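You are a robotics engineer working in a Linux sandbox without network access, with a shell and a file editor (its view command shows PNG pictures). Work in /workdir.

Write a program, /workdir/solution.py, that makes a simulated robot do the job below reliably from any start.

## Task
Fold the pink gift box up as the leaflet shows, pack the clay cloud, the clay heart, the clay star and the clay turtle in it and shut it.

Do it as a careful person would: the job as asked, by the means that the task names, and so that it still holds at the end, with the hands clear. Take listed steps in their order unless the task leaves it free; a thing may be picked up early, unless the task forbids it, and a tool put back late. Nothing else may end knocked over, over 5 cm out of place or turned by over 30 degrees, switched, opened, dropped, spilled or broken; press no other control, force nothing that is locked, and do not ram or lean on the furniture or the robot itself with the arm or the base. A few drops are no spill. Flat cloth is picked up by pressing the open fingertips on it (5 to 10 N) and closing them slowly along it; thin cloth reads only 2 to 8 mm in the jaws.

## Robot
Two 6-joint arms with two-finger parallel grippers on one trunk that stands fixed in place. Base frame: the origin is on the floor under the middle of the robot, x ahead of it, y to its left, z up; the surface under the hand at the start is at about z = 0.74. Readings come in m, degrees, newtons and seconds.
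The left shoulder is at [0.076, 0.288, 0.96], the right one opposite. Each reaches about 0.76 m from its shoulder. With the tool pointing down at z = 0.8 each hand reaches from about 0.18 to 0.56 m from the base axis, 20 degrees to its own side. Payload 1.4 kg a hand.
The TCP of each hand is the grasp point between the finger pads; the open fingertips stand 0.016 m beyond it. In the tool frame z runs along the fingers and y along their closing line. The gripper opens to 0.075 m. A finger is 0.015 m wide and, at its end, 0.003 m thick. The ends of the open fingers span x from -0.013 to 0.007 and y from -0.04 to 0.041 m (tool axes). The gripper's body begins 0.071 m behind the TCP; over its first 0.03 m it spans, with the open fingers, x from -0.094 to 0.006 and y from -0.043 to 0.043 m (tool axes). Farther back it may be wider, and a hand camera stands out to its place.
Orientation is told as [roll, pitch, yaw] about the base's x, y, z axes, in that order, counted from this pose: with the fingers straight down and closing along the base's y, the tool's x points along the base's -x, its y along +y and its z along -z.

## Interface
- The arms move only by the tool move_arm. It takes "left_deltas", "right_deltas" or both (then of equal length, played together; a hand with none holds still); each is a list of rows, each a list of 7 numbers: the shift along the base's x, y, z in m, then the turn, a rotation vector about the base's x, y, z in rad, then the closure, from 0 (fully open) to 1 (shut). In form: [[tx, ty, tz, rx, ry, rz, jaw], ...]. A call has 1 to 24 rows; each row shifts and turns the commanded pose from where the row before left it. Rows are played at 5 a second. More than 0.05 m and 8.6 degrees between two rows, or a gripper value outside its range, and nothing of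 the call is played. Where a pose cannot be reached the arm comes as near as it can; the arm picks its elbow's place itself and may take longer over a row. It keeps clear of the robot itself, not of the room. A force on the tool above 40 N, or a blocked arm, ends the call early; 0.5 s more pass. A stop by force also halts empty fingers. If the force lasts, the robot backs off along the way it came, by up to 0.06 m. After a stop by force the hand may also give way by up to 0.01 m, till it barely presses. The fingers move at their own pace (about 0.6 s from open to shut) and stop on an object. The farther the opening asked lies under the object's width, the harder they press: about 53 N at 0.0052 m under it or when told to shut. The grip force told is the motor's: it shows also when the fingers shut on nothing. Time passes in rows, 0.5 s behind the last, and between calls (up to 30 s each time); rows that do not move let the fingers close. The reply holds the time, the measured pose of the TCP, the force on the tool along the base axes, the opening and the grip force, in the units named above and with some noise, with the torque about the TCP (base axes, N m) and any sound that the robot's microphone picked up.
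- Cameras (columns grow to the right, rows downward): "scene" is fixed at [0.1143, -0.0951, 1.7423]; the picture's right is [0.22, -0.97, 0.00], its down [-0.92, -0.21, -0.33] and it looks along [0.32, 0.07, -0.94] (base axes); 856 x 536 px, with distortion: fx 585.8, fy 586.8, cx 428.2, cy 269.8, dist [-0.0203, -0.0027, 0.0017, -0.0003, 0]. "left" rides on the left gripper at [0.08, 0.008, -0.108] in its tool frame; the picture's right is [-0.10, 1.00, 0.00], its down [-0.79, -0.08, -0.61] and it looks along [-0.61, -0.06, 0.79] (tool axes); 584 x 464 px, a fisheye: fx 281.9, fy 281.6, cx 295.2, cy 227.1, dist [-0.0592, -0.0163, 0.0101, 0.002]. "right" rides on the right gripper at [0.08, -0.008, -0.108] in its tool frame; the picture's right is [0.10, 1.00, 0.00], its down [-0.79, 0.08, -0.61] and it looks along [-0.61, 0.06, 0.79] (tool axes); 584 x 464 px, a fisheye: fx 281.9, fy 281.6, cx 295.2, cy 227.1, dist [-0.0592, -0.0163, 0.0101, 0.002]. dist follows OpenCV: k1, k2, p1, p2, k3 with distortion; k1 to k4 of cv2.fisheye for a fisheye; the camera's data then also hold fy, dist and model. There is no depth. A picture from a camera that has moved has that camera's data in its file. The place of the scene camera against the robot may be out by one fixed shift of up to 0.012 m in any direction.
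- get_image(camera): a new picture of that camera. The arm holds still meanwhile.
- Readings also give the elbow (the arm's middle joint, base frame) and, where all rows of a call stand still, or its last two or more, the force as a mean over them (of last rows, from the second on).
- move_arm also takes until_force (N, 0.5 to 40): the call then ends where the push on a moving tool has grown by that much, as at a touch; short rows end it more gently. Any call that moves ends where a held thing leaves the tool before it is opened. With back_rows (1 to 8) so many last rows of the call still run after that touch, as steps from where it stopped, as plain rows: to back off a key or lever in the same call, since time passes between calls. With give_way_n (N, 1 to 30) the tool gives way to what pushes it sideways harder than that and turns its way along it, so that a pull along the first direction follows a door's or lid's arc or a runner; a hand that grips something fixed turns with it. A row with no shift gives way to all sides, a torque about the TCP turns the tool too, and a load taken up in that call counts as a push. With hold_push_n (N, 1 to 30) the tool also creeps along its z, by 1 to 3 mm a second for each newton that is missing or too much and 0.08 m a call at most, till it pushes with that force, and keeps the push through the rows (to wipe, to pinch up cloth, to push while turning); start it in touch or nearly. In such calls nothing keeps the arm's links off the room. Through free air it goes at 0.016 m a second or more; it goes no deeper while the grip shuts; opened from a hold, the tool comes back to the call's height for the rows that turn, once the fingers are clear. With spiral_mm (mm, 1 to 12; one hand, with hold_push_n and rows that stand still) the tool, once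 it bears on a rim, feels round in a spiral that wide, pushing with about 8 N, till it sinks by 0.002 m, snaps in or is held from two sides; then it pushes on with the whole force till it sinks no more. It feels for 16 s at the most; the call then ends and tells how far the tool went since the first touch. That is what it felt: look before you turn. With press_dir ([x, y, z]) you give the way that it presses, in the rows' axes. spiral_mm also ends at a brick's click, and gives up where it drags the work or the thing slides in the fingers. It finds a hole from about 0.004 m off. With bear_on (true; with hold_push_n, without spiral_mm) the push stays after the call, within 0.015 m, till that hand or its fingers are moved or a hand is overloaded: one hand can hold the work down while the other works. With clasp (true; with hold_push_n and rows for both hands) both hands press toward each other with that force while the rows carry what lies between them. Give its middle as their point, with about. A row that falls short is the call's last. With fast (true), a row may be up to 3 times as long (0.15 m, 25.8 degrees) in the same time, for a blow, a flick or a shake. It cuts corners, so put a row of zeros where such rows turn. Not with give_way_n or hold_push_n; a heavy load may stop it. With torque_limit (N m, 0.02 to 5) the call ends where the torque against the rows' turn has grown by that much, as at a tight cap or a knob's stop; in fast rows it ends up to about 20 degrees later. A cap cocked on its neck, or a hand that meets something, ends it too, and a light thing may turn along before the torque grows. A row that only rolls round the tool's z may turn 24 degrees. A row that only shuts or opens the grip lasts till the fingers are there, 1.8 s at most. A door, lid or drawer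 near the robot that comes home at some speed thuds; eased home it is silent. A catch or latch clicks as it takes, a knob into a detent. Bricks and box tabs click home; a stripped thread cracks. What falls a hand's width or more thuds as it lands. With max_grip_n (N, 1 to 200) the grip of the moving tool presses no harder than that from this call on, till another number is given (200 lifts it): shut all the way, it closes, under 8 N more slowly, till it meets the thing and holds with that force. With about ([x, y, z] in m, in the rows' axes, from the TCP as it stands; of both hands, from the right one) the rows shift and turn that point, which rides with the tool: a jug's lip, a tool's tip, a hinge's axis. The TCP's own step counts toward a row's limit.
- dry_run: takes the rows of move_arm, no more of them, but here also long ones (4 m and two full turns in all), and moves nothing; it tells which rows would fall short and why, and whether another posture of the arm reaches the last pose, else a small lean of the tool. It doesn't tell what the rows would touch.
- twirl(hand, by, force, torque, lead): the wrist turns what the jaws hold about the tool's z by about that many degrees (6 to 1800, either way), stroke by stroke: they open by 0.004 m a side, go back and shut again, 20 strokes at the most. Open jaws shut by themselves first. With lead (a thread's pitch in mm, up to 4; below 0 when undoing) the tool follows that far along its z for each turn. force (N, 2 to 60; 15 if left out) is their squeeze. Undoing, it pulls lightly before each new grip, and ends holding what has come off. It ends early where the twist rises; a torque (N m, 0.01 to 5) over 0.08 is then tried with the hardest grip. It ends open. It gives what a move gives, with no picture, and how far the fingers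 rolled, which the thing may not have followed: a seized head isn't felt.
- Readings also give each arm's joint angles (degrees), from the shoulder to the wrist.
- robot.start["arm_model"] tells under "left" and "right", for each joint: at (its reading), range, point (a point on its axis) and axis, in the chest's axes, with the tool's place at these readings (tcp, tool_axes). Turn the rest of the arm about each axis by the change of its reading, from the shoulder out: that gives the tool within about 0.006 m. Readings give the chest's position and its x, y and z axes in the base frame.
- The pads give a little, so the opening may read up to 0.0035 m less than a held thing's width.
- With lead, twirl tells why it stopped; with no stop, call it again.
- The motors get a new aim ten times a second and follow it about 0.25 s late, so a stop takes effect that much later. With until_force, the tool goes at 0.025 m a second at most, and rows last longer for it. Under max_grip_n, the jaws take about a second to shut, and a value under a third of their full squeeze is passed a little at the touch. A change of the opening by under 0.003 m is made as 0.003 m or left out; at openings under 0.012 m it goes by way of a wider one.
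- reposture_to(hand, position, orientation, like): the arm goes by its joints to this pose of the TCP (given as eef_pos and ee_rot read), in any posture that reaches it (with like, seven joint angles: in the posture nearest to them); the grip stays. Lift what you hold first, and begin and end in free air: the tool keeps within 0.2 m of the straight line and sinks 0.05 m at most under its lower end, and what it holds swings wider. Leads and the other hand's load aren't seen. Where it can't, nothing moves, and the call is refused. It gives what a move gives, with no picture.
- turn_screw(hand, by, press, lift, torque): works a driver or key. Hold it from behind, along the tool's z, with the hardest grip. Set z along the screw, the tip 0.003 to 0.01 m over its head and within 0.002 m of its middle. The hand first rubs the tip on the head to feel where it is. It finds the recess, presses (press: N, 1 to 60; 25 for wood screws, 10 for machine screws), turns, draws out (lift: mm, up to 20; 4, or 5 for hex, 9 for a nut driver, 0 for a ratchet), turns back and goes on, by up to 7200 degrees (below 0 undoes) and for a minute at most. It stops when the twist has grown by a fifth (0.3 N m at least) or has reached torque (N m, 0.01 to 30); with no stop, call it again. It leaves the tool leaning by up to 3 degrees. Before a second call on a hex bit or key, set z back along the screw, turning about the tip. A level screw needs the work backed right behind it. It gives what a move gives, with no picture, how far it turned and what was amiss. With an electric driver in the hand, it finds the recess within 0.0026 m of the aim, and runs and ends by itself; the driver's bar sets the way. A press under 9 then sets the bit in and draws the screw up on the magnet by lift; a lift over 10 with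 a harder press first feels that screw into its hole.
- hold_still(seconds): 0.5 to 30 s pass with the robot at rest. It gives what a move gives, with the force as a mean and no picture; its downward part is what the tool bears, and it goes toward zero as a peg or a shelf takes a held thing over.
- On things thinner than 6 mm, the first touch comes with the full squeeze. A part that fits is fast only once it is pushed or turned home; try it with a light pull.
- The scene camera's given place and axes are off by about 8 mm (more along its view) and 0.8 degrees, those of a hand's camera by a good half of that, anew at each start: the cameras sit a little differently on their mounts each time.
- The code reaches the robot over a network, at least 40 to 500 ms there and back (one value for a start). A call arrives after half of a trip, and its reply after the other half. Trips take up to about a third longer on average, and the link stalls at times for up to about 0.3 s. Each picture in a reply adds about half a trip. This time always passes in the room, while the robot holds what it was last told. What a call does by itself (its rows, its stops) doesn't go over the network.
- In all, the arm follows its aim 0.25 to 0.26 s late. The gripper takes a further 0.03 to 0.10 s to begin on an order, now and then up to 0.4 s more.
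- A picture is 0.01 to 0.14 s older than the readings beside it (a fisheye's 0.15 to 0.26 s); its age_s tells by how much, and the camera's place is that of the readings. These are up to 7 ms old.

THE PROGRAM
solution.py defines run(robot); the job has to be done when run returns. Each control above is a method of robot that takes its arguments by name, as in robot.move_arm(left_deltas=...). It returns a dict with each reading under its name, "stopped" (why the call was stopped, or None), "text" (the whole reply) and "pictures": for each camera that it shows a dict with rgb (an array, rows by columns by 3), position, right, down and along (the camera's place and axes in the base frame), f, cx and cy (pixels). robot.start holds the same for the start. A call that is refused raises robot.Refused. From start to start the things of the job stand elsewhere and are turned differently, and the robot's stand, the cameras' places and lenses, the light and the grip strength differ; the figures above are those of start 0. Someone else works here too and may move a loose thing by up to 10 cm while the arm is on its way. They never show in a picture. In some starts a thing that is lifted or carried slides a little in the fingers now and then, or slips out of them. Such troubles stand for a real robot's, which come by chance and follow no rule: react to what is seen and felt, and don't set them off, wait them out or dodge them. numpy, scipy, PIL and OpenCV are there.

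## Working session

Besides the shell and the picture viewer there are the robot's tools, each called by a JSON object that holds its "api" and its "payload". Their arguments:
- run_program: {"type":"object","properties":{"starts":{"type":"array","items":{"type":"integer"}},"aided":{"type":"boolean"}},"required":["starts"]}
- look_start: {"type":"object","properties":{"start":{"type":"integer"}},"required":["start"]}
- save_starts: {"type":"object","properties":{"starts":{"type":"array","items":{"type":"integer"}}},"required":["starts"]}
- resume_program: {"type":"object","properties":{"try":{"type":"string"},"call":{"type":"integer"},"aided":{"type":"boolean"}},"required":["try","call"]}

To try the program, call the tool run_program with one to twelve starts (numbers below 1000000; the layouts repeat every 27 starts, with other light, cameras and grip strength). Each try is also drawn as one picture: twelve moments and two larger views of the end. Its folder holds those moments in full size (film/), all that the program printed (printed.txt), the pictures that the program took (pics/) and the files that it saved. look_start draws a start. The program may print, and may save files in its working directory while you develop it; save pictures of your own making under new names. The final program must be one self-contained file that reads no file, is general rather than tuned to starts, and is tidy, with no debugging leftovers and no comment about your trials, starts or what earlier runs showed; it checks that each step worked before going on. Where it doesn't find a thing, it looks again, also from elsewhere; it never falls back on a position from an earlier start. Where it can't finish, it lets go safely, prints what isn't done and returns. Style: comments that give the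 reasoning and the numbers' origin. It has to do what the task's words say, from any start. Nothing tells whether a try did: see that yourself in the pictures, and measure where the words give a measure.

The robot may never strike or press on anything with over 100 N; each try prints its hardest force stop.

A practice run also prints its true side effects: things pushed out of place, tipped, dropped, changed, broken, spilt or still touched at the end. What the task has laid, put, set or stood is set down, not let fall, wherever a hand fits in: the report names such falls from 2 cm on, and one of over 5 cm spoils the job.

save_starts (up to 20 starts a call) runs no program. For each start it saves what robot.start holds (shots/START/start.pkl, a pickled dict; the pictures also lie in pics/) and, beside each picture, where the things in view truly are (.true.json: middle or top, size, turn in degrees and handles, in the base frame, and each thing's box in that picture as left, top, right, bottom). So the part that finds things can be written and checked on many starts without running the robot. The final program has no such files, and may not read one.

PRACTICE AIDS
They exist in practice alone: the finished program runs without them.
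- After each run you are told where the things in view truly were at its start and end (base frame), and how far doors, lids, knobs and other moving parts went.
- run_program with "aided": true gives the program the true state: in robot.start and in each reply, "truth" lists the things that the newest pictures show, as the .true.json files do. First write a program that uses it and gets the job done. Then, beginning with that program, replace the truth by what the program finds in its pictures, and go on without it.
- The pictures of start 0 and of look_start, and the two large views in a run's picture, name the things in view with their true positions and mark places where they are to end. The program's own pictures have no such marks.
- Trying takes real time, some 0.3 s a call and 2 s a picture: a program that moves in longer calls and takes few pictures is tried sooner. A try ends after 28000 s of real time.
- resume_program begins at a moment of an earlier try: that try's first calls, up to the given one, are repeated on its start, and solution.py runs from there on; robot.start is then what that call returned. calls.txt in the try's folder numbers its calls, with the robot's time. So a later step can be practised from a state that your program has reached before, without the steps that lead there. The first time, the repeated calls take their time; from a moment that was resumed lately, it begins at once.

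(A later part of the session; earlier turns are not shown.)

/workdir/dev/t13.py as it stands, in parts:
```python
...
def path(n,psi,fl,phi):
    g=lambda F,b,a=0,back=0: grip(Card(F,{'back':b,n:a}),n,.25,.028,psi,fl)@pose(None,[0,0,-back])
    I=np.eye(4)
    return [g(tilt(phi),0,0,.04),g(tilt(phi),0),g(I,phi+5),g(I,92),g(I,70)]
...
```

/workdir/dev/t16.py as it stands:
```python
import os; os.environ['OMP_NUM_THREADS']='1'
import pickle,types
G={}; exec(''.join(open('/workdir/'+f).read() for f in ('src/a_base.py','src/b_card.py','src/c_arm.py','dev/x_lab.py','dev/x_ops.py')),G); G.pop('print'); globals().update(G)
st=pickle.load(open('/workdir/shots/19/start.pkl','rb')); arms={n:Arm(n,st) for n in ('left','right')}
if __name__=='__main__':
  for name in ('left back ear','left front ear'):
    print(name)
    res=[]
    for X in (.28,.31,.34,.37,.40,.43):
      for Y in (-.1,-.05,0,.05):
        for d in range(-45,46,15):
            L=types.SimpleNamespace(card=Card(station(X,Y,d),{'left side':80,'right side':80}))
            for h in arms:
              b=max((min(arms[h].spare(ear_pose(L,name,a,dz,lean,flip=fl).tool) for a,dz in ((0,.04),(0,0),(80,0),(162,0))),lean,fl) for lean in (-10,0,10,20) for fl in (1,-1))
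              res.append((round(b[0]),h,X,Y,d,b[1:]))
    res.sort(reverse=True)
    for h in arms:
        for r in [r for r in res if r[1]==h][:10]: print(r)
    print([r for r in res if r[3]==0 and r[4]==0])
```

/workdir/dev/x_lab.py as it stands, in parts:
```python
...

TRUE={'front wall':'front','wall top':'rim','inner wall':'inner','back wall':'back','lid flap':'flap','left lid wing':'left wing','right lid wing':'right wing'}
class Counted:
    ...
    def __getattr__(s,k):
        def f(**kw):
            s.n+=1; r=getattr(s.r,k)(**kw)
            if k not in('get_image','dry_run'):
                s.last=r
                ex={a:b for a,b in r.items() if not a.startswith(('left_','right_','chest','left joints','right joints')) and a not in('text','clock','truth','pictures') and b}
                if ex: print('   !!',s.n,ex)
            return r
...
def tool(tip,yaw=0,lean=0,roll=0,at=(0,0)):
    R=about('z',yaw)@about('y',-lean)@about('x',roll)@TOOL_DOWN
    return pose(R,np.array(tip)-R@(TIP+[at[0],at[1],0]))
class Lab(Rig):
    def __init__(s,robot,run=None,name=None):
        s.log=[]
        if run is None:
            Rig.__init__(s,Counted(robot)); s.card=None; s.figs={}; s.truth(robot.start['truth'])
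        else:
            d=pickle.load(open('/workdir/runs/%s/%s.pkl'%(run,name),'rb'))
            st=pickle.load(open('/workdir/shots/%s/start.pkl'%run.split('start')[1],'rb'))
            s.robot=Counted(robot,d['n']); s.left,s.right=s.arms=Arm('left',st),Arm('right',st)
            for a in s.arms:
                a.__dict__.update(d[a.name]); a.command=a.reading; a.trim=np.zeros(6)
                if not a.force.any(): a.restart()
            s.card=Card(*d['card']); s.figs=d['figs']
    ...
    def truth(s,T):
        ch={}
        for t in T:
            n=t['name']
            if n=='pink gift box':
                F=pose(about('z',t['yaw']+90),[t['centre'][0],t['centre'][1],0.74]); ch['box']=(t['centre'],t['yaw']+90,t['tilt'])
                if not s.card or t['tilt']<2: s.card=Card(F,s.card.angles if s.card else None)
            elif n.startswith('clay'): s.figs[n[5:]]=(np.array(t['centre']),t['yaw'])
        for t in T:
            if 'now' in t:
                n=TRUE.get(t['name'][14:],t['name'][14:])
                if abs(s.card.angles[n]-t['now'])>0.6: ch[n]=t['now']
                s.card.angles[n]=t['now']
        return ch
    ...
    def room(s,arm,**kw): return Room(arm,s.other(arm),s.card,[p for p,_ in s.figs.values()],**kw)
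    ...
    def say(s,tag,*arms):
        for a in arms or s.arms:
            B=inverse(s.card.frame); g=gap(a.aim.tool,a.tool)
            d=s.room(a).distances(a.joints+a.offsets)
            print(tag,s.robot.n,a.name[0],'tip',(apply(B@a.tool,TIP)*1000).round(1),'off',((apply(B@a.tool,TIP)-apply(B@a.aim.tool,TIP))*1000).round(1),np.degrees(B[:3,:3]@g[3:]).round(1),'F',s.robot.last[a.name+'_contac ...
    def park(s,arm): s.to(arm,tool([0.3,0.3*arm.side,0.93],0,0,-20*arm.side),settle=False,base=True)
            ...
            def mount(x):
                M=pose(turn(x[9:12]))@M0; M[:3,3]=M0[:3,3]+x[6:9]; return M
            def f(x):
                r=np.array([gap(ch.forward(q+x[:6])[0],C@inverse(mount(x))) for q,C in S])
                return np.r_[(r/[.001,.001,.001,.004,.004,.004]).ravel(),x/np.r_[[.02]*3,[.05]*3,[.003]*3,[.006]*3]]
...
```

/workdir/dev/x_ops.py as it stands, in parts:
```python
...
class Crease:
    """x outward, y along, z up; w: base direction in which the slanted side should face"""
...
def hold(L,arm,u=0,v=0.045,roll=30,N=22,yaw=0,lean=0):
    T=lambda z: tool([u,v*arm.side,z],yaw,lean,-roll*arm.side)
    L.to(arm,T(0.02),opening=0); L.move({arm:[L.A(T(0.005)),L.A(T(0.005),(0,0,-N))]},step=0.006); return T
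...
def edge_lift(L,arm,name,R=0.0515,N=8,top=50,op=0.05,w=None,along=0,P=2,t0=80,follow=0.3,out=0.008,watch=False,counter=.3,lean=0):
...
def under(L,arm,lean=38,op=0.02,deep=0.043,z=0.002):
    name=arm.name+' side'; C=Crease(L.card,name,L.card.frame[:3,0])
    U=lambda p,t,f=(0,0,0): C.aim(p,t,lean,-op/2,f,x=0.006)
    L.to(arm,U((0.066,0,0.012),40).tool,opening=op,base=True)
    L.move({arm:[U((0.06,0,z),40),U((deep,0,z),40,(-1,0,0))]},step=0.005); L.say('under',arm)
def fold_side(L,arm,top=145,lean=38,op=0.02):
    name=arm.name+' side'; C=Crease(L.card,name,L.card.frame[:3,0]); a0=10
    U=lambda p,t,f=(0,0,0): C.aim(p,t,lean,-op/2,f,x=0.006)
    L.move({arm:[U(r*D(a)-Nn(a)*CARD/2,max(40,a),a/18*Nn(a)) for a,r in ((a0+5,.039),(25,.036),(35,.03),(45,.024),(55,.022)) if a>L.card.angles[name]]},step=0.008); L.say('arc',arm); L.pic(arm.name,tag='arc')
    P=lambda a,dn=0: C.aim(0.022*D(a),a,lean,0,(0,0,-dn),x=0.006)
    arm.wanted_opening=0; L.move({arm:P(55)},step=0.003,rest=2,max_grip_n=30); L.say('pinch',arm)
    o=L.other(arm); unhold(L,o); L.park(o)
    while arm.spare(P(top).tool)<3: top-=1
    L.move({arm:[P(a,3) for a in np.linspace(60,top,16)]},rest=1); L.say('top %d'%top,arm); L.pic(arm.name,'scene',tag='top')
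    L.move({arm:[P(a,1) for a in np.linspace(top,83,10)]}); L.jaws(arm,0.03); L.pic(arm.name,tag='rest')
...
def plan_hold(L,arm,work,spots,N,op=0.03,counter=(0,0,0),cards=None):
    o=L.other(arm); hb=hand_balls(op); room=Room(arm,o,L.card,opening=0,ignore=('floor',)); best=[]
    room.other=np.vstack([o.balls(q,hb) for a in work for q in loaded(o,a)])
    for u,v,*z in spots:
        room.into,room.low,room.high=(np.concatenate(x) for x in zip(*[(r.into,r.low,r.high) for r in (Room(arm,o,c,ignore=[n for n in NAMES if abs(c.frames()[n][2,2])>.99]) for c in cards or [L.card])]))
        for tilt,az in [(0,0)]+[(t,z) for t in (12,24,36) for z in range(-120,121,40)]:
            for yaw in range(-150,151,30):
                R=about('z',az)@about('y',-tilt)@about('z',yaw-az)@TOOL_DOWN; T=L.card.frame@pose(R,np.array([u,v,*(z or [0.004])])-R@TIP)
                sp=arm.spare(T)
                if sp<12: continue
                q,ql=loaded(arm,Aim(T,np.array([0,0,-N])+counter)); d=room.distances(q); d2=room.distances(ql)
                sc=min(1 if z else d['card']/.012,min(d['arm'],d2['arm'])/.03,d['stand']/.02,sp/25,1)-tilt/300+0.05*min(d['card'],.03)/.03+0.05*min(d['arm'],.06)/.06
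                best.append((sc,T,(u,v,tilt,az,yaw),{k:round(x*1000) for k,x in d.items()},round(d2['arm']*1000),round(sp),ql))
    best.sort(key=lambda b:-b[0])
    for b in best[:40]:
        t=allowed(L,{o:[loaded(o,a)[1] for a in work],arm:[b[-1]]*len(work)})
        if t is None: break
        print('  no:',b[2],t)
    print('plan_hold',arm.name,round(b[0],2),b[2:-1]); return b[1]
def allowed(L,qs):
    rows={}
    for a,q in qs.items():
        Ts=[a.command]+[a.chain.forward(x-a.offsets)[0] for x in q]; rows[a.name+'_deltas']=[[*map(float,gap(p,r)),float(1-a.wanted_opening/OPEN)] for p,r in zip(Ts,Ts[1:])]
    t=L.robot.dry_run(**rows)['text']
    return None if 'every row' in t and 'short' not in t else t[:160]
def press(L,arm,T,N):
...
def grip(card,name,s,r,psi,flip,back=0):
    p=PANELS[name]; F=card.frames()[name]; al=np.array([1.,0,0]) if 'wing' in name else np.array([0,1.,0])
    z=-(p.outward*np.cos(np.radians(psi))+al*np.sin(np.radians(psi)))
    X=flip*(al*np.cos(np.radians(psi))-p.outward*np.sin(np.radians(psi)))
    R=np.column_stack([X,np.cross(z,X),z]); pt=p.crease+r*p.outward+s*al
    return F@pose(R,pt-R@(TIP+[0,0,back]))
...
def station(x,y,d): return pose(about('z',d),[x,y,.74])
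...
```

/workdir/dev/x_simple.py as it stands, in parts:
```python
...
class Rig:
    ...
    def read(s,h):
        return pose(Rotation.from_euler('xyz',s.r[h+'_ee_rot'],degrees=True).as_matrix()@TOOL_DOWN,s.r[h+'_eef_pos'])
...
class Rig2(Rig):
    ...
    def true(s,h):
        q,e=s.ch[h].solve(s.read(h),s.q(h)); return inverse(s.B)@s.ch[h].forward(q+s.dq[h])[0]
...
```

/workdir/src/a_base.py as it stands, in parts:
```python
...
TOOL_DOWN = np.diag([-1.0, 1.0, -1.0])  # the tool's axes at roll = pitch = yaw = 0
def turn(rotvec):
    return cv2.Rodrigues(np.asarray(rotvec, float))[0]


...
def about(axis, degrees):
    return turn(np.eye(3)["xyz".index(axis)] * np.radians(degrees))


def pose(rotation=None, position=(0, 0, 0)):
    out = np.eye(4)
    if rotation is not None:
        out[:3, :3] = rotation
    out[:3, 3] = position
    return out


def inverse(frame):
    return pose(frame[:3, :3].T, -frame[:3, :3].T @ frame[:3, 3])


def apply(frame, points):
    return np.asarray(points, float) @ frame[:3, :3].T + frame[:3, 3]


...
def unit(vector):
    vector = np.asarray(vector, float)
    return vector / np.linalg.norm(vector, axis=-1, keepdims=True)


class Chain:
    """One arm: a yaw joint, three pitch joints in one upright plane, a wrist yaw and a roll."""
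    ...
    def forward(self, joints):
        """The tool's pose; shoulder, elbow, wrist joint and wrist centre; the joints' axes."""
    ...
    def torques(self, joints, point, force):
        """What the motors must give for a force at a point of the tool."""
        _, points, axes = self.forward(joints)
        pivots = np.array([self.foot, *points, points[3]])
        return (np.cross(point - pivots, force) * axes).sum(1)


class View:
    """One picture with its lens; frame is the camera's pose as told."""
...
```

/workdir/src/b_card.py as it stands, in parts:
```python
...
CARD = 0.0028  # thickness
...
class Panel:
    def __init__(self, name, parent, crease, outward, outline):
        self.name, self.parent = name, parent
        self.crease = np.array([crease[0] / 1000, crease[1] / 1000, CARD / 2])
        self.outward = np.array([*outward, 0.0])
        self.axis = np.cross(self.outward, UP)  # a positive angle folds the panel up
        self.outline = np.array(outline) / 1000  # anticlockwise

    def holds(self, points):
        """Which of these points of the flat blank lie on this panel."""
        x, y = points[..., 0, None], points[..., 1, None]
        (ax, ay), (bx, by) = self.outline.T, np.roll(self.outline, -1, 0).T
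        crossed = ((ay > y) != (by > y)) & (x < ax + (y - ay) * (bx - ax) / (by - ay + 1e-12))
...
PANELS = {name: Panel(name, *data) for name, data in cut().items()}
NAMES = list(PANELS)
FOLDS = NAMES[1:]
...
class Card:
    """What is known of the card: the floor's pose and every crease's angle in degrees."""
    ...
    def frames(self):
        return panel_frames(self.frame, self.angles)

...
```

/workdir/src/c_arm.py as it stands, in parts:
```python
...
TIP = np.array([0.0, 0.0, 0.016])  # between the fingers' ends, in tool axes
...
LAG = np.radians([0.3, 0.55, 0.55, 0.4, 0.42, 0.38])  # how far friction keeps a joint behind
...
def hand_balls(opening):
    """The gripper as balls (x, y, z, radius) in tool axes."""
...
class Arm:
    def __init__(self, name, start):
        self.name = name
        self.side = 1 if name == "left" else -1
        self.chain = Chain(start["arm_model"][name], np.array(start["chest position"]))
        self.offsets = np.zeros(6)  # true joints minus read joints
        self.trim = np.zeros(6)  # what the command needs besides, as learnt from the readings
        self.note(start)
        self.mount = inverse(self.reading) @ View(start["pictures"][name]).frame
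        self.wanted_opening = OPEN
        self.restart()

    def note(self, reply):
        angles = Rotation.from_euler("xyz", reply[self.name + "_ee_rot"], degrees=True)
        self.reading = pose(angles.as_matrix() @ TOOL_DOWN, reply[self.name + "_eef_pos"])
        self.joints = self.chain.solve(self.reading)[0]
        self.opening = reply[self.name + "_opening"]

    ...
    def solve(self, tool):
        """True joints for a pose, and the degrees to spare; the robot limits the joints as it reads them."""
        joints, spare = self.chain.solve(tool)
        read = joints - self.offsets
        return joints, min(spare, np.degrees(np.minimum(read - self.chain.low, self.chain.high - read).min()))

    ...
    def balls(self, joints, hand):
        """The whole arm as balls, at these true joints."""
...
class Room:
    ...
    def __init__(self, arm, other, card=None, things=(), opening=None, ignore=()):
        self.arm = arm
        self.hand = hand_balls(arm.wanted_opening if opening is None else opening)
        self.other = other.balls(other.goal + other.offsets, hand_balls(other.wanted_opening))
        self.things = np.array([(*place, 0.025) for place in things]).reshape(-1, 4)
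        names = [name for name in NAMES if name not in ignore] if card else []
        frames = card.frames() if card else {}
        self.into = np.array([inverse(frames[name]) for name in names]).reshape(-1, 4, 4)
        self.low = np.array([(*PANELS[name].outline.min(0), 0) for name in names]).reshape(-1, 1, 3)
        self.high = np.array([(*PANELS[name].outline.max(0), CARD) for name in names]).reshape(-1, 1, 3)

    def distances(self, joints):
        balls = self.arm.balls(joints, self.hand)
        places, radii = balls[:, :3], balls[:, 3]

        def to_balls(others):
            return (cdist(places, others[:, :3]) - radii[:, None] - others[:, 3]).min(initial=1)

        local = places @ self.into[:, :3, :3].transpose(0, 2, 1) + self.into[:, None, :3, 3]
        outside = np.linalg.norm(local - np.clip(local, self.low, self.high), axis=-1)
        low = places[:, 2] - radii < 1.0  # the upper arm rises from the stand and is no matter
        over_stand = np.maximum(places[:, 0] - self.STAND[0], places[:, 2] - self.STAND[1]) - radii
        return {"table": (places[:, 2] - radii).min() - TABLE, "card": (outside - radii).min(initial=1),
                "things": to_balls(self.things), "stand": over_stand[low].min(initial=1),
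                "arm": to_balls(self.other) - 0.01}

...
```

```bash
cd /workdir; cat > dev/twin.py <<'E'
"""My own rough physics model of the cell, for planning and logic tests only."""
import os; os.environ.setdefault('OMP_NUM_THREADS','1')
import pickle, json, mujoco
for _f in ('src/a_base.py','src/b_card.py'): exec(open('/workdir/'+_f).read())
GAINS=np.array([80,80,80,10,10,10.]); LAG=np.radians([0.3,0.55,0.55,0.4,0.42,0.38])
TRUE={'front':'front wall','rim':'wall top','inner':'inner wall','back':'back wall','flap':'lid flap','left wing':'left lid wing','right wing':'right lid wing'}
FIG={'cloud':((.053,.031),(150,185,225)),'heart':((.038,.038),(200,35,45)),'star':((.039,.038),(225,175,30)),'turtle':((.032,.038),(40,120,50))}
LEN={'front':155,'rim':80,'inner':80,'back':155,'lid':146,'flap':134}
def fm(a): return ' '.join('%.6g'%x for x in np.ravel(a))
def quat(R): q=Rotation.from_matrix(R).as_quat(); return fm([q[3],*q[:3]])
def layout(n):
    T={}
    for c in ('scene','left','right'):
        for t in json.load(open(f'/workdir/shots/{n%27}/pics/000_{c}.true.json'))['things']: T[t['name']]=t
    return T
class Refused(Exception): pass
class Twin:
    Refused=Refused
    def __init__(s,n,box=None,angles=None,err=1.0,mu=.4,fmu=1.0,cmu=.35,seed=None,figs=None,stiff=1.0,keep=.6):
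        s.rng=rng=np.random.default_rng(n if seed is None else seed); s.keep=keep
        st=pickle.load(open(f'/workdir/shots/{n%27}/start.pkl','rb')); T=layout(n); s.st=st
        b=T['pink gift box']; box=pose(about('z',b['yaw']+90),[*b['centre'][:2],.74]) if box is None else box
        s.H=('left','right'); s.ch={h:Chain(st['arm_model'][h],np.array(st['chest position'])) for h in s.H}
        s.off={h:rng.normal(size=6)*np.radians([.12,.12,.12,.35,.35,.35])*err for h in s.H}
        s.cmd={h:pose(Rotation.from_euler('xyz',st[h+'_ee_rot'],degrees=True).as_matrix()@TOOL_DOWN,st[h+'_eef_pos']) for h in s.H}
        s.mount={h:inverse(s.cmd[h])@View(st['pictures'][h]).frame for h in s.H}
        s.mount_true={h:s.mount[h]@pose(turn(rng.normal(size=3)*.004*min(err,1.5)),rng.normal(size=3)*.0015*min(err,1.5)) for h in s.H}
        A='';W='';X='';act=''
        for sg in (1,-1):
            A+=f'<mesh name="f{sg}" vertex="{fm([(x,sg*y,z) for z,x0,y1 in ((.016,-.009,.003),(-.06,-.085,.025)) for x in (x0,.006) for y in (0,y1)])}"/>'
        for i,h in enumerate(s.H):
            q=s.ch[h].solve(s.cmd[h])[0]+s.off[h]; tool,pts,axes=s.ch[h].forward(q); piv=[s.ch[h].foot+[0,0,.92],*pts,pts[3]]
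            ct=f'contype="{2<<i}" conaffinity="{1|(4>>i)|8}"'
            for j in range(6):
                g=f'<geom name="{h} link{j}" type="capsule" fromto="{fm(piv[j])} {fm(piv[j+1])}" size=".03" mass="0" {ct} rgba=".9 .9 .9 1"/>' if j in(1,2,3) else ''
                W+=f'<body name="{h}{j}" gravcomp="1"><inertial pos="{fm(piv[j])}" mass="{[.5,1,.8,.4,.3,.2][j]}" diaginertia=".001 .001 .001"/><joint name="{h}{j}" pos="{fm(piv[j])}" axis="{fm(axes[j])}" ref="{q[j]}" damping="{[6,6,6,1,1,.8][j]}" armature="{[.03,.03,.03,.004,.004,.004][j]}" frictionloss="{LAG[j]*GAINS[j]}" solreffriction=".004 1" solimpfriction=".99 .999 .001"/>{g}'
                act+=f'<position joint="{h}{j}" kp="{GAINS[j]}"/>'
            W+=f'<body name="{h}" pos="{fm(tool[:3,3])}" quat="{quat(tool[:3,:3])}" gravcomp="1"><geom name="{h} body" type="box" pos="-.044 0 -.086" size=".05 .043 .015" mass=".3" {ct}/><geom name="{h} motor" type="cylinder" pos="-.044 0 -.14" size=".03 .04" mass="0" {ct}/><geom name="{h} cam" type="sphere" pos=".085 0 -.112" size=".018" mass="0" group="3" {ct}/><geom name="{h} stalk" type="capsule" fromto="0 0 -.115 .06 0 -.122" size=".007" mass="0" group="3" {ct}/>'
            for sg in (1,-1): W+=f'<body name="{h}f{sg}" gravcomp="1"><joint name="{h}f{sg}" type="slide" axis="0 {sg} 0" range="0 .0378" damping="60" armature=".5"/><geom name="{h} finger{sg}" type="mesh" mesh="f{sg}" mass=".05" priority="2" friction="{fmu} .004 .001" condim="4" {ct}/></body>'
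            W+='</body>'*7; act+=f'<motor joint="{h}f1"/>'; X+=f'<joint joint1="{h}f1" joint2="{h}f-1" solref=".004 1" solimp=".999 .9999 .001"/>'
        def panel(name):
            nonlocal A
            p=PANELS[name]; o=p.outline[[0,1,-2,-1]] if name=='inner' else p.outline
            A+=f'<mesh name="{name}" vertex="{fm([(*v,z) for v in o for z in (0,CARD)])}"/>'; area=cv2.contourArea(o.astype('float32'))
            ct='contype="1" conaffinity="15" rgba=".8 .45 .5 1"'; lo,hi=o.min(0),o.max(0)
            g=f'<geom name="{name}" type="box" pos="{fm([*(lo+hi)/2,CARD/2])}" size="{fm([*(hi-lo)/2,CARD/2])}"' if abs(area-np.prod(hi-lo))<1e-6 else f'<geom name="{name}" type="mesh" mesh="{name}"'
            g+=f' mass="{area*.33}" friction="{cmu}" {ct}/>'
            if name=='inner': g+=''.join(f'<geom name="tab{k}" type="box" pos="-.1885 {k*.0415} .0014" size=".0012 .016 .0014" mass="0" friction="{cmu}" {ct}/>' for k in (1,-1))
            j=f'<joint name="{name}" pos="{fm(p.crease)}" axis="{fm(p.axis)}" damping="{.004 if "ear" not in name else .0015}" armature="1e-4" range="-1.6 3.08" frictionloss=".002"/>' if p.parent else '<joint name="box" type="free" armature="2e-5"/>'
            at='' if p.parent else f'pos="{fm(box[:3,3])}" quat="{quat(box[:3,:3])}"'
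            return f'<body name="{name}" {at}>{j}{g}'+''.join(panel(k) for k in NAMES if PANELS[k].parent==name)+'</body>'
        W+=panel('floor')
        for k,((a,b_),c) in FIG.items():
            t=T['clay '+k]; at=figs[k] if figs else (*t['centre'][:2],t['yaw'])
            A+=f'<mesh name="{k}" vertex="{fm([(a/2*np.cos(u)*f,b_/2*np.sin(u)*f,z) for u in np.arange(10)*np.pi/5 for z,f in ((-.009,.92),(0,1),(.009,.75))])}"/>'
            W+=f'<body name="{k}" pos="{at[0]} {at[1]} .7492" quat="{quat(about("z",at[2]))}"><joint type="free" armature="1e-6" damping="1e-5"/><geom name="{k}" type="mesh" mesh="{k}" mass=".02" friction=".6" contype="8" conaffinity="15" rgba="{fm(np.array(c)/255)} 1"/></body>'
        ex=''.join(f'<exclude body1="{a}" body2="{b}"/>' for a,b in [('front','inner')]+[('floor',f'{k} {e} ear') for k in ('left','right') for e in ()])
        s.m=m=mujoco.MjModel.from_xml_string(f'<mujoco><compiler angle="radian" boundmass="1e-5" boundinertia="1e-9"/><option timestep=".002" integrator="implicitfast" cone="elliptic" impratio="5" iterations="30" tolerance="1e-7"><flag multiccd="enable"/></option><default><geom solref=".005 1" solimp=".98 .995 .001" rgba=".2 .2 .2 1"/></default><asset>{A}</asset><worldbody><geom name="table" type="plane" pos="0 0 .74" size="2 2 .1" friction="{mu}" priority="1" contype="1" conaffinity="15" rgba=".85 .8 .7 1"/><geom name="stand" type="box" pos="0 0 .91" size=".17 .24 .01" contype="1" conaffinity="15"/>{W}</worldbody><contact>{ex}</contact><equality>{X}</equality><actuator>{act}</actuator></mujoco>')
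        s.d=d=mujoco.MjData(m)
        s.qa={h:np.array([m.joint(f'{h}{j}').qposadr[0] for j in range(6)]) for h in s.H}; s.fa={h:m.joint(h+'f1').qposadr[0] for h in s.H}
        for h in s.H: d.qpos[s.fa[h]]=d.qpos[m.joint(h+'f-1').qposadr[0]]=.0375
        s.jid=np.array([m.joint(k).id for k in FOLDS]); s.ja=m.jnt_qposadr[s.jid]
        s.M=np.array([.27*stiff*LEN.get(k,158 if 'side' in k else 140 if 'wing' in k else 52)/158 for k in FOLDS])
        s.p=np.zeros(len(FOLDS)); s.deep=s.p.copy(); s.latched=False; s.heard=[]
        for k,a in (angles or {}).items():
            i=FOLDS.index(k); a,rest=a if isinstance(a,tuple) else (a,a); d.qpos[s.ja[i]]=np.radians(a); s.p[i]=rest; s.deep[i]=(rest+8)/.6*(rest>0)
        s.target={h:d.qpos[s.qa[h]].copy() for h in s.H}; s.filt={h:s.target[h].copy() for h in s.H}
        s.jaw={h:.075 for h in s.H}; s.jf=dict(s.jaw); s.grip={h:53. for h in s.H}; s.hits={}; s.film=[]; s.calls=0; s.peak=0
        s.run(.3); s.start=s.reply()|{'arm_model':st['arm_model'],'chest position':st['chest position'],'pictures':st['pictures'],'truth':s.truth()}; s.render=False
    def angles(s): return dict(zip(FOLDS,np.degrees(s.d.qpos[s.ja]).round(1).tolist()))
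    def frame(s,name='floor'): b=s.d.body(name); return pose(b.xmat.reshape(3,3),b.xpos)
    def run(s,t):
        m,d=s.m,s.d
        for _ in range(int(round(t/.01))):
            for i,h in enumerate(s.H):
                s.filt[h]+=(s.target[h]-s.filt[h])*.1; d.ctrl[7*i:7*i+6]=s.filt[h]
                s.jf[h]+=np.clip(s.jaw[h]-(.005 if s.jaw[h]<1e-4 else 0)-s.jf[h],-.0012,.0012)
                d.ctrl[7*i+6]=2*np.clip((s.jf[h]-2*d.qpos[s.fa[h]])*6000,-s.grip[h],53)
            q=np.degrees(d.qpos[s.ja]); s.deep=np.maximum(s.deep,abs(q)); w=np.maximum(14,8+(1-s.keep)*s.deep); s.p=np.clip(s.p,q-w,q+w); k=s.M/np.radians(w); p=s.p.copy()
            if not s.latched and q[0]>84 and abs(q[1]+q[2]-180)<7 and q[1]>80:
                s.latched=True; s.heard.append('click, click'); 
                for g in ('tab1','tab-1'): m.geom(g).contype=m.geom(g).conaffinity=0
            if s.latched: p[:3]=90.5,89,91; k[:3]=8,2,2
            m.qpos_spring[s.ja]=np.radians(p); m.jnt_stiffness[s.jid]=k; mujoco.mj_step(m,d,5)
    def contacts(s,least=.3,table=False):
        out={}; f=np.zeros(6)
        for i in range(s.d.ncon):
            mujoco.mj_contactForce(s.m,s.d,i,f); k=tuple(s.m.geom(g).name for g in s.d.contact[i].geom)
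            out[k]=out.get(k,0)+f[0]
        return {'|'.join(k):round(v,1) for k,v in out.items() if v>least and (table or 'table' not in k or 'finger' in k[1])}
    def joints(s,h): return s.d.qpos[s.qa[h]]-s.off[h]
    def reading(s,h): return s.ch[h].forward(s.joints(h))[0]
    def force(s,h):
        q=s.d.qpos[s.qa[h]]; tcp=s.ch[h].forward(q)[0][:3,3]; J=np.array([s.ch[h].torques(q,tcp,e) for e in np.eye(3)]); ax=s.ch[h].forward(q)[2]
        return -np.linalg.lstsq(np.vstack([J,ax.T]).T,GAINS*(s.filt[h]-q),rcond=1e-3)[0][:3]
    def reply(s,stopped=None):
        r={'stopped':stopped,'clock':s.d.time,'text':'','pictures':{}}
        if s.heard: r['heard']=', '.join(s.heard); s.heard=[]
        for h in s.H:
            T=s.reading(h); r.update({h+'_eef_pos':T[:3,3].round(4),h+'_ee_rot':Rotation.from_matrix(T[:3,:3]@TOOL_DOWN).as_euler('xyz',degrees=True).round(1),h+'_opening':round(2*s.d.qpos[s.fa[h]],4),h+'_contact_force':s.force(h).round(1).tolist(),h+'_gripper_force':abs(s.d.ctrl[7*s.H.index(h)+6]/2)})
        return r
    def move_arm(s,max_grip_n=None,**k):
        rows={h:np.array(k.pop(h+'_deltas')) for h in s.H if h+'_deltas' in k}; assert not k,k; s.calls+=1; why=None
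        for h,r in rows.items():
            assert 1<=len(r)<=24 and np.linalg.norm(r[:,:3],axis=1).max()<=.05 and np.linalg.norm(r[:,3:6],axis=1).max()<=.1501 and 0<=r[:,6].min() and r[:,6].max()<=1
            if max_grip_n: s.grip[h]=min(53,max_grip_n)
        s.run(.2)
        for i in range(len(next(iter(rows.values())))):
            for half in (0,1):
                for h,r in rows.items():
                    T=s.cmd[h]; s.cmd[h]=pose(turn(r[i,3:6]/2)@T[:3,:3],T[:3,3]+r[i,:3]/2); q,sp=s.ch[h].solve(s.cmd[h]); s.jaw[h]=.075*(1-r[i,6])
                    if sp<-3.5 and (np.minimum(q-s.ch[h].low,s.ch[h].high-q).min()<-.01): why=f'row {i}: {h} out of reach'
                    s.target[h]=np.clip(q,s.ch[h].low,s.ch[h].high)+s.off[h]
                s.run(.1)
            for c,v in s.contacts(.5).items():
                if any(w in c for w in ('link','body','motor','cam','stalk','stand')) or c.count('finger')==2 and 'left f' in c and 'right f' in c or 'finger' not in c and any(f in c for f in FIG) and 'floor' not in c: s.hits.setdefault(c,(s.calls,v))
            for h in rows:
                F=np.linalg.norm(s.force(h)); s.peak=max(s.peak,F)
                if F>42: why=f'stopped in row {i} ({h} hand): force'
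            if why:
                for h in rows: s.cmd[h]=s.reading(h); s.target[h]=s.d.qpos[s.qa[h]].copy()
                break
        s.run(.5); s.film.append((s.calls,s.d.qpos.copy())); return s.reply(why)
    def hold_still(s,seconds): s.calls+=1; s.run(min(seconds,1)); s.d.time+=max(0,seconds-1); return s.reply()
    def dry_run(s,**k): s.calls+=1; return {'text':'every row'}
    def truth(s):
        F=s.frame(); out=[{'name':'pink gift box','centre':apply(F,[0,0,.0014]).round(3).tolist(),'yaw':round(np.degrees(np.arctan2(F[1,0],F[0,0]))-90),'tilt':round(np.degrees(np.arccos(min(1,F[2,2]))))}]
        out+=[{'name':'pink gift box '+TRUE.get(k,k),'now':a} for k,a in s.angles().items()]
        for k in FIG: F=s.frame(k); out.append({'name':'clay '+k,'centre':F[:3,3].round(3).tolist(),'yaw':round(np.degrees(np.arctan2(F[1,0],F[0,0])))})
        return out
    def get_image(s,camera):
        s.calls+=1; s.d.time+=.6; p=dict(s.st['pictures'][camera])
        if camera!='scene':
            F=s.reading(camera)@s.mount[camera]; p.update(position=F[:3,3],right=F[:3,0],down=F[:3,1],along=F[:3,2])
        if s.render: p['rgb']=s.render(s,camera,p)
        return {'pictures':{camera:p},'truth':s.truth()}
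    def shot(s,az,el,at=None,size=.5,px=300,qpos=None):
        """orthographic sketch; az = direction looked along, in degrees from +x"""
        m=s.m; d=mujoco.MjData(m); d.qpos[:]=s.d.qpos if qpos is None else qpos; mujoco.mj_kinematics(m,d); mujoco.mj_comPos(m,d)
        at=d.body('floor').xpos+[0,0,.07]+d.body('floor').xmat.reshape(3,3)[:,0]*.04 if at is None else np.array(at)
        R=about('z',az)@about('y',el); eye=at-R[:,0]*1.5; g=(np.arange(px)/px-.5)*size/1.5
        v=unit(R[:,0]-g[None,:,None]*R[:,1]-g[:,None,None]*R[:,2]).reshape(-1,3); ids=np.zeros(len(v),'int32'); dist=np.zeros(len(v)); nr=np.zeros(3*len(v))
        m.geom('stand').group=5; mujoco.mj_multiRay(m,d,eye,v.ravel(),np.array([1,1,1,1,1,0],'uint8'),True,-1,ids,dist,nr,len(v),5); m.geom('stand').group=0
        nr=nr.reshape(-1,3); c=m.geom_rgba[ids,:3]*(.6+.4*np.abs(nr@unit([.3,.5,.8])))[:,None]; c[m.geom_rgba[ids,0]==np.float32(.2)]+=.2; c[ids<0]=1
        im=(c.reshape(px,px,3)[...,::-1]*255).clip(0,255).astype('uint8'); I=ids.reshape(px,px); im[:-1][I[1:]!=I[:-1]]=0; im[:,:-1][I[:,1:]!=I[:,:-1]]=0
        return im
    def sheet(s,path,calls=None,views=((60,30),),cols=5,**k):
        fr=[f for f in s.film if calls is None or f[0] in calls] or [(0,None)]
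        if len(fr)*len(views)>20: fr=[fr[i] for i in np.linspace(0,len(fr)-1,20//len(views)).round().astype(int)]
        ims=[]
        for c,q in fr:
            for az,el in views:
                im=s.shot(az,el,qpos=q,**k); cv2.putText(im,str(c),(3,14),0,.5,(255,0,0),1); ims.append(im)
        ims+=[0*ims[0]]*(-len(ims)%cols); cv2.imwrite(path,np.vstack([np.hstack(ims[i:i+cols]) for i in range(0,len(ims),cols)]))
E
cat > dev/tw.py <<'E'
exec(open('/workdir/dev/twin.py').read())
import builtins
for _f in ('src/c_arm.py','dev/x_lab.py','dev/x_ops.py'): exec(open('/workdir/'+_f).read())
print=builtins.print
E
cat > dev/u1.py <<'E'
exec(open('/workdir/dev/tw.py').read())
t0=time.time(); W=Twin(19,box=station(.40,0,0)); L=Lab(W); R,Lf=L.right,L.left
L.park(R); C=Crease(L.card,'left side',[1,0,0])
hold(L,R,N=22); 
edge_lift(L,Lf,'left side',N=13,top=50); print(W.contacts())
under(L,Lf); fold_side(L,Lf)
print(W.d.time,time.time()-t0,W.hits,W.angles()); W.sheet('pics/w.jpg')
E
python3 dev/u1.py 2>&1 | cut -c1-200
```

```text
seat 5 l tip [ -0.9 111.7   5.7] off [-0.9  0.4  1.4] [ 0.1  0.2 -0. ] F [2.0, 0.4, 8.2] op 49.9 spare 52 {'card': 7}
in 6 l tip [ -0.5 103.1   5.8] off [-0.5 -0.3  1.5] [-0.1 -0.1 -0.1] F [-4.5, 16.0, 1.4] op 51.1 spare 52 {'card': 0}
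arc 7 l tip [ 5.5 23.2 21.2] off [  5.5 -62.3 -16.8] [-11.5  -2.   -0.3] F [-4.3, 2.6, -0.8] op 50.0 spare 32 {'card': 15}
  pic arc 8 {'box': ([0.4, -0.006, 0.741], 1, 0)}
  pic lifted 10 {'box': ([0.4, -0.006, 0.741], 1, 0), 'left side': 0.0}
{'floor|right finger-1': np.float64(22.4)}
under 12 l tip [  9.6 111.8  22.3] off [ 4.9 -4.1  8.9] [-1.1 -1.8 -0.5] F [-2.4, 3.4, 6.8] op 19.9 spare 21 {'card': 7, 'things': 4}
arc 13 l tip [11.6 67.3 45.5] off [  6.8 -16.9  18.2] [-3.8 -2.6 -1.9] F [-1.3, 2.1, -3.9] op 20.0 spare 31 {}
  pic arc 14 {'box': ([0.4, -0.006, 0.741], 1, 0)}
pinch 15 l tip [ 4.6 91.3 22.4] off [-0.2  0.  -0.1] [ 0. -0. -0.] F [1.1, -2.0, 3.2] op -1.6 spare 30 {'card': 15}
   !! 19 {'stopped': 'stopped in row 13 (left hand): force'}
Traceback (most recent call last):
  File "/workdir/dev/u1.py", line 6, in <module>
    under(L,Lf); fold_side(L,Lf)
                 ~~~~~~~~~^^^^^^
  File "<string>", line 45, in fold_side
  File "<string>", line 212, in move
  File "<string>", line 238, in play
Trouble: stopped in row 13 (left hand): force
```

```bash
cd /workdir; python3 - <<'E'
import re
p='src/b_card.py'; s=open(p).read()
s=s.replace('''        self.outline = np.array(outline) / 1000  # anticlockwise
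''','''        self.outline = np.array(outline) / 1000  # anticlockwise
        # The convex hull as eight half planes (normal, offset); some come twice.
        hull = cv2.convexHull(self.outline.astype("float32"))[:, 0].astype(float)
        normals = unit((np.roll(hull, -1, 0) - hull)[:, ::-1] * [1, -1])
        self.bounds = np.resize(np.column_stack([normals, (normals * hull).sum(1)]), (8, 3))
''')
open(p,'w').write(s)
p='src/c_arm.py'; s=open(p).read()
s=s.replace('''        self.low = np.array([(*PANELS[name].outline.min(0), 0) for name in names]).reshape(-1, 1, 3)
        self.high = np.array([(*PANELS[name].outline.max(0), CARD) for name in names]).reshape(-1, 1, 3)
''','''        self.bounds = np.array([PANELS[name].bounds.T for name in names]).reshape(-1, 3, 8)
''').replace('''        outside = np.linalg.norm(local - np.clip(local, self.low, self.high), axis=-1)
''','''        beside = (local[..., :2] @ self.bounds[:, :2] - self.bounds[:, 2:]).max(-1, initial=0)
        outside = np.hypot(beside, np.maximum(np.abs(local[..., 2] - CARD / 2) - CARD / 2, 0))
''')
open(p,'w').write(s)
p='dev/x_ops.py'; s=open(p).read()
s=s.replace("room.into,room.low,room.high=","room.into,room.bounds=").replace("(r.into,r.low,r.high)","(r.into,r.bounds)")
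open(p,'w').write(s)
E
cat > dev/t17.py <<'E'
exec(open('/workdir/dev/t16.py').read().split("if __name__")[0])
BASE={'left side':89,'right side':89,'front':90,'rim':88,'inner':91,'left front ear':90,'right front ear':90,'left back ear':90,'right back ear':90}
hb=hand_balls(0)
def clear(card,T,skip):
    P=apply(T,hb[:,:3]); fr=card.frames(); out={'table':(P[:,2]-hb[:,3]).min()*1000-3}
    for n in NAMES:
        if n in skip: continue
        l=apply(inverse(fr[n]),P); b=PANELS[n].bounds
        out[n]=(np.hypot((l[:,:2]@b[:,:2].T-b[:,2]).max(1).clip(0),(abs(l[:,2]-CARD/2)-CARD/2).clip(0))-hb[:,3]).min()*1000
    return out
def ok(arm,T):
    q,sp=arm.solve(T)
    if sp<0: return sp
    b=arm.balls(q,hb); low=b[:,2]-b[:,3]<1
    return min(sp,(np.maximum(b[:,0]-.18,b[:,2]-.93)-b[:,3])[low].min()*500)
def dp(S):
    best=S[0].copy(); path=[[j] for j in range(S.shape[1])]
    for row in S[1:]:
        k=[max(range(max(0,j-1),min(len(row),j+2)),key=lambda i:best[i]-1e-3*(i!=j)) for j in range(len(row))]
        best=np.minimum(best[k],row); path=[path[i]+[j] for j,i in enumerate(k)]
    j=best.argmax(); return best[j],path[j]
if __name__=='__main__':
  A=[5,20,40,60,80,100,120,135,150]; ST=[(8,0),(25,0),(45,0),(65,0),(85,0),(85,20),(85,40)]; n='left wing'; res=[]
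  for psi in (-55,-40,-25,-10,10,25,40,55,70):
    for fl in (1,-1):
      s=.225+.025*(psi>20)-.02*(psi<-20); G=[]; C=[]
      for a in A:
        cs=[Card(np.eye(4),BASE|{'back':t[0],'lid':t[1],n:a}) for t in ST]; G.append([grip(c,n,s,.026,psi,fl) for c in cs]); C.append([min(clear(c,T,[n]).values()) for c,T in zip(cs,G[-1])])
      C=np.array(C); C=np.where(C>-1,30,C); print(psi,fl,C.max(1).round())
      if C.max(1).min()<0: continue
      for X in (.26,.30,.34,.40):
        for Y in (-.1,0):
          for d in range(-60,61,15):
            B=station(X,Y,d)
            for h,arm in arms.items():
              if max(ok(arm,B@T) for T in G[-1])<0 or max(ok(arm,B@T) for T in G[1])<0: continue
              S=np.minimum(C,[[ok(arm,B@T) for T in row] for row in G]); b,p=dp(S[1:]); res.append((round(b),round(S[0].max()),h,X,Y,d,psi,fl,p))
  res.sort(reverse=True)
  for d in range(-60,61,15):
    for r in [r for r in res if r[5]==d][:4]: print(r)
E
time python3 dev/t17.py
```

```text
-55 1 [-44. -38. -28. -16. -22. -16. -18. -25. -33.]
-55 -1 [-31. -18.  -9. -13. -22. -13.  -3.  -7. -13.]
-40 1 [-40. -26.  -6.  -8. -14.  -9. -10.  -9. -18.]
-40 -1 [-27.  -3.  30.  30.  -8.  -1.  30.  30.  30.]
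-25 1 [-23.  -9.  30.  30.  30.  30.  30.  -4.  -8.]
-25 -1 [-18.  30.  30.  30.  30.  30.  30.  30.  30.]
-10 1 [30. 30. 30. 30. 30. 30. 30. 30. 30.]
-10 -1 [30. 30. 30. 30. 30. 30. 30. 30. 30.]
10 1 [30. 30. 30. 30. 30. 30. 30. 30. 30.]
10 -1 [30. 30. 30. 30. 30. 30. 30. 30. 30.]
25 1 [30. 30. 30. 30. 30. 30. 30. 30. 30.]
25 -1 [30. 30. 30. 30. 30. 30. 30. 30. 30.]
40 1 [30. 30. 30. 30. 30. 30. 30. 30. 30.]
40 -1 [30. 30. 30. 30. 30. 30. 30. 30. -2.]
55 1 [30. 30. 30. 30. 30. 30. 30. 30. 30.]
55 -1 [30. 30. 30. 30. 30. 30. -5. -7. -9.]
70 1 [30. 30. 30. 30. 30. 30. 30. 30. 30.]
70 -1 [ 30.  -4.  -8.  -8.  -6.  -7.  -7.  -7. -10.]
(1, -46, 'left', 0.3, -0.1, -60, 25, -1, [5, 4, 4, 4, 4, 4, 4, 4])
(-55, 30, 'left', 0.26, -0.1, -60, 70, 1, [6, 5, 5, 5, 6, 5, 4, 4])
(-55, 30, 'left', 0.26, -0.1, -60, 55, 1, [5, 5, 5, 5, 6, 5, 4, 4])
(-56, 27, 'left', 0.26, -0.1, -60, 40, 1, [5, 5, 4, 5, 6, 5, 4, 3])
(16, -15, 'left', 0.34, -0.1, -45, 25, -1, [5, 4, 4, 4, 4, 4, 4, 5])
(13, 1, 'left', 0.3, -0.1, -45, 25, -1, [5, 4, 4, 4, 4, 4, 4, 4])
(9, -24, 'left', 0.4, -0.1, -45, 25, -1, [6, 5, 5, 5, 5, 5, 5, 5])
(9, -43, 'left', 0.3, -0.1, -45, 10, -1, [4, 3, 3, 3, 3, 3, 3, 4])
(25, -2, 'left', 0.34, 0, -30, 25, -1, [4, 4, 4, 4, 4, 4, 4, 4])
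(19, 1, 'left', 0.3, 0, -30, 25, -1, [4, 3, 3, 3, 3, 3, 3, 4])
(18, -6, 'left', 0.4, 0, -30, 25, -1, [5, 4, 4, 4, 4, 4, 4, 4])
(16, 18, 'left', 0.4, -0.1, -30, 25, -1, [5, 4, 4, 4, 4, 4, 5, 5])
(1, 22, 'left', 0.4, 0, -15, 25, -1, [4, 4, 4, 4, 4, 4, 4, 5])
(-48, 24, 'left', 0.3, 0, -15, 55, 1, [6, 6, 6, 5, 4, 3, 3, 3])
(-48, 22, 'left', 0.26, 0, -15, 55, 1, [3, 2, 2, 3, 3, 3, 3, 3])
(-48, 19, 'left', 0.3, 0, -15, 70, 1, [4, 3, 3, 4, 4, 4, 4, 4])
(-57, 13, 'right', 0.34, -0.1, 30, 55, 1, [5, 4, 5, 5, 5, 4, 3, 3])
(-57, 6, 'right', 0.4, -0.1, 30, 40, 1, [5, 4, 4, 5, 6, 5, 4, 3])
(-58, 13, 'right', 0.4, -0.1, 30, 55, 1, [5, 5, 5, 5, 6, 5, 4, 3])
(-59, 25, 'right', 0.4, -0.1, 30, 70, 1, [5, 5, 5, 4, 3, 4, 4, 4])
(23, -10, 'right', 0.4, -0.1, 45, 25, -1, [4, 3, 3, 4, 4, 4, 4, 4])
(12, -30, 'right', 0.4, 0, 45, 25, -1, [5, 4, 4, 4, 4, 4, 4, 4])
(10, -45, 'right', 0.4, -0.1, 45, 10, -1, [4, 3, 3, 3, 3, 3, 3, 3])
(5, -72, 'right', 0.4, -0.1, 45, -10, -1, [2, 2, 2, 2, 2, 2, 2, 2])
(4, 3, 'right', 0.4, 0, 60, 25, -1, [4, 4, 4, 4, 4, 4, 4, 4])
(0, 11, 'right', 0.4, -0.1, 60, 25, -1, [3, 3, 3, 4, 4, 4, 4, 4])
(0, -31, 'right', 0.4, 0, 60, 10, -1, [4, 4, 4, 4, 4, 4, 4, 4])
(-51, -2, 'right', 0.3, 0, 60, 70, 1, [4, 4, 5, 5, 5, 4, 4, 4])
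real	0m3.416s
user	0m3.313s
sys	0m0.071s
```

```bash
cd /workdir; cat > dev/t18.py <<'E'
exec(open('/workdir/dev/t17.py').read().split("if __name__")[0])
def holders():
    out=[]
    for wall,c,w in (('front',(-.078,0),90),('left',(0,.0765),0),('right',(0,-.0765),0)):
        for al in (-.04,0,.04):
            for fl in (0,180):
                for lean in (-15,5,25,45):
                    p=np.array([*c,.028])+about('z',w)@[al,0,0]; out.append(((wall,al,fl,lean),tool(p,w+fl,lean,at=(.006 if lean>0 else -.009,0))))
    for u,v in ((0,0),(-.03,.03),(-.03,-.03)):
        for t,az in [(0,0)]+[(22,z) for z in range(0,360,60)]:
            for yaw in range(0,360,45):
                R=about('z',az)@about('y',-t)@about('z',yaw-az)@TOOL_DOWN; out.append((('floor',u,v,t,az,yaw),pose(R,np.array([u,v,.004])-R@TIP)))
    c=Card(np.eye(4),BASE|{'back':45})
    return [(k,T) for k,T in out if min(v for n,v in clear(c,T,['floor',k[0]+' side']+(['front','rim','inner','left front ear','right front ear'] if k[0]=='front' else [])).items() if n!='table')>3]
HOLD=holders()
def leaf(P): return np.hypot((.53-P[:,0]).clip(0),np.hypot((.03-P[:,1]).clip(0),(P[:,2]-1.0).clip(0)))
def cardpts(c): fr=c.frames(); return np.vstack([apply(fr[n],np.column_stack([PANELS[n].outline,np.zeros(len(PANELS[n].outline))])) for n in NAMES])
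def best_holder(B,o,balls,card=None):
    best=(-99,None)
    for k,T in HOLD:
        sp=ok(o,B@T)
        if sp<8: continue
        b=o.balls(o.solve(B@T)[0],hb); d=(cdist(b[:,:3],balls[:,:3])-b[:,3,None]-balls[:,3]).min()*1000
        sc=min(sp,d-20)
        if sc>best[0] and (card is None or min(v for n,v in clear(card,T,[n for n in NAMES if n not in('lid','flap','left wing','right wing')]).items() if n!='table')>8): best=(round(sc),k,round(d))
    return best
if __name__=='__main__':
  import sys; print(len(HOLD))
  A=[15,40,70,100,120,140,158]; ST=[(25,0),(45,0),(65,0),(85,0),(85,20),(85,40)]; n=sys.argv[1]; res=[]
  for psi in ((-10,10,25,40,55,70) if 'wing' in n else (-55,-35,-15,0,15,35,55)):
    for fl in (1,-1):
      s=.225+.025*(psi>20) if 'wing' in n else .03*np.sign(psi); G=[]; C=[]; CS=[]
      for a in A:
        cs=[Card(np.eye(4),BASE|{'back':t[0],'lid':t[1],n:a}|({'left wing':85,'right wing':85} if n=='flap' else {})) for t in ST]; CS.append(cs); G.append([grip(c,n,s,.028,psi,fl) for c in cs]); C.append([min(clear(c,T,[n]).values()) for c,T in zip(cs,G[-1])])
      C=np.array(C); C=np.where(C>-3.5,30,C)
      if C.max(1).min()<0: continue
      for X in (.28,.33,.38,.43,.48):
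        for Y in (-.14,-.07,0,.07):
          for d in range(-180,180,15):
            B=station(X,Y,d)
            for h,arm in arms.items():
              if max(ok(arm,B@T) for T in G[-1])<0 or ok(arm,B@G[0][1])<0 and ok(arm,B@G[0][2])<0: continue
              S=np.minimum(C,[[ok(arm,B@T) for T in row] for row in G]); S[0,3:]=-50; b,p=dp(S)
              if b<4: continue
              balls=np.vstack([arm.balls(arm.solve(B@G[i][j])[0],hb) for i,j in enumerate(p)])
              hs=best_holder(B,arms['left' if h=='right' else 'right'],balls,CS[3][max(p)]); P=apply(B,cardpts(CS[0][min(p)]))
              res.append((min(round(b),hs[0]),round(b),h,X,Y,d,psi,fl,''.join(map(str,p)),hs[1:],'leaf',round(1000*min(leaf(P).min(),(leaf(balls)-balls[:,3]).min())),'x',P[:,0].min().round(2)))
  res.sort(key=lambda r:-r[0]); pickle.dump(res,open('/tmp/res_%s.pkl'%n,'wb'))
  for d in range(-180,180,15):
    for r in [r for r in res if r[5]==d and r[-3]>0 and r[0]>0][:2]: print(*r)
E
(time python3 dev/t18.py 'left wing') > /tmp/a.txt 2>&1 & python3 dev/t18.py flap > /tmp/b.txt 2>&1; wait; cat /tmp/a.txt; echo; cat /tmp/b.txt
```

```text
Traceback (most recent call last):
  File "/workdir/dev/t18.py", line 1, in <module>
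    exec(open('/workdir/dev/t17.py').read().split("if __name__")[0])
    ~~~~^^^^^^^^^^^^^^^^^^^^^^^^^^^^^^^^^^^^^^^^^^^^^^^^^^^^^^^^^^^^
  File "<string>", line 1
    exec(open('/workdir/dev/t16.py').read().split("
                                                  ^
SyntaxError: unterminated string literal (detected at line 1)

real	0m0.093s
user	0m0.036s
sys	0m0.012s

Traceback (most recent call last):
  File "/workdir/dev/t18.py", line 1, in <module>
    exec(open('/workdir/dev/t17.py').read().split("if __name__")[0])
    ~~~~^^^^^^^^^^^^^^^^^^^^^^^^^^^^^^^^^^^^^^^^^^^^^^^^^^^^^^^^^^^^
  File "<string>", line 1
    exec(open('/workdir/dev/t16.py').read().split("
                                                  ^
SyntaxError: unterminated string literal (detected at line 1)
```

```bash
cd /workdir; sed -i '1s/.*/exec(open("\/workdir\/dev\/t16.py").read().split("\\nif __name__")[0])/' dev/t17.py; sed -i '1s/.*/exec(open("\/workdir\/dev\/t17.py").read().split("\\nif __name__")[0])/' dev/t18.py
(time python3 dev/t18.py 'left wing') > /tmp/a.txt 2>&1 & python3 dev/t18.py flap > /tmp/b.txt 2>&1; wait; cat /tmp/a.txt; echo; cat /tmp/b.txt
```

```text
132
16 16 right 0.48 -0.14 -165 40 1 1111111 (('front', -0.04, 0, 45), 124) leaf 73 x 0.22
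16 16 right 0.48 -0.07 -165 40 1 2111111 (('front', -0.04, 0, 45), 94) leaf 3 x 0.22
19 19 right 0.43 -0.07 -150 40 1 1111112 (('front', -0.04, 0, 45), 84) leaf 57 x 0.18
18 18 right 0.48 -0.07 -150 40 1 0011112 (('front', -0.04, 0, 45), 88) leaf 16 x 0.19
15 15 right 0.43 0 -135 40 1 0011112 (('front', -0.04, 0, 25), 85) leaf 17 x 0.17
10 10 right 0.33 -0.07 -135 40 1 1111223 (('right', -0.04, 0, 45), 35) leaf 129 x 0.1
5 5 left 0.48 0 135 40 1 2111000 (('front', 0.04, 180, 45), 56) leaf 30 x 0.22

real	0m7.590s
user	0m6.840s
sys	0m0.142s

132
```

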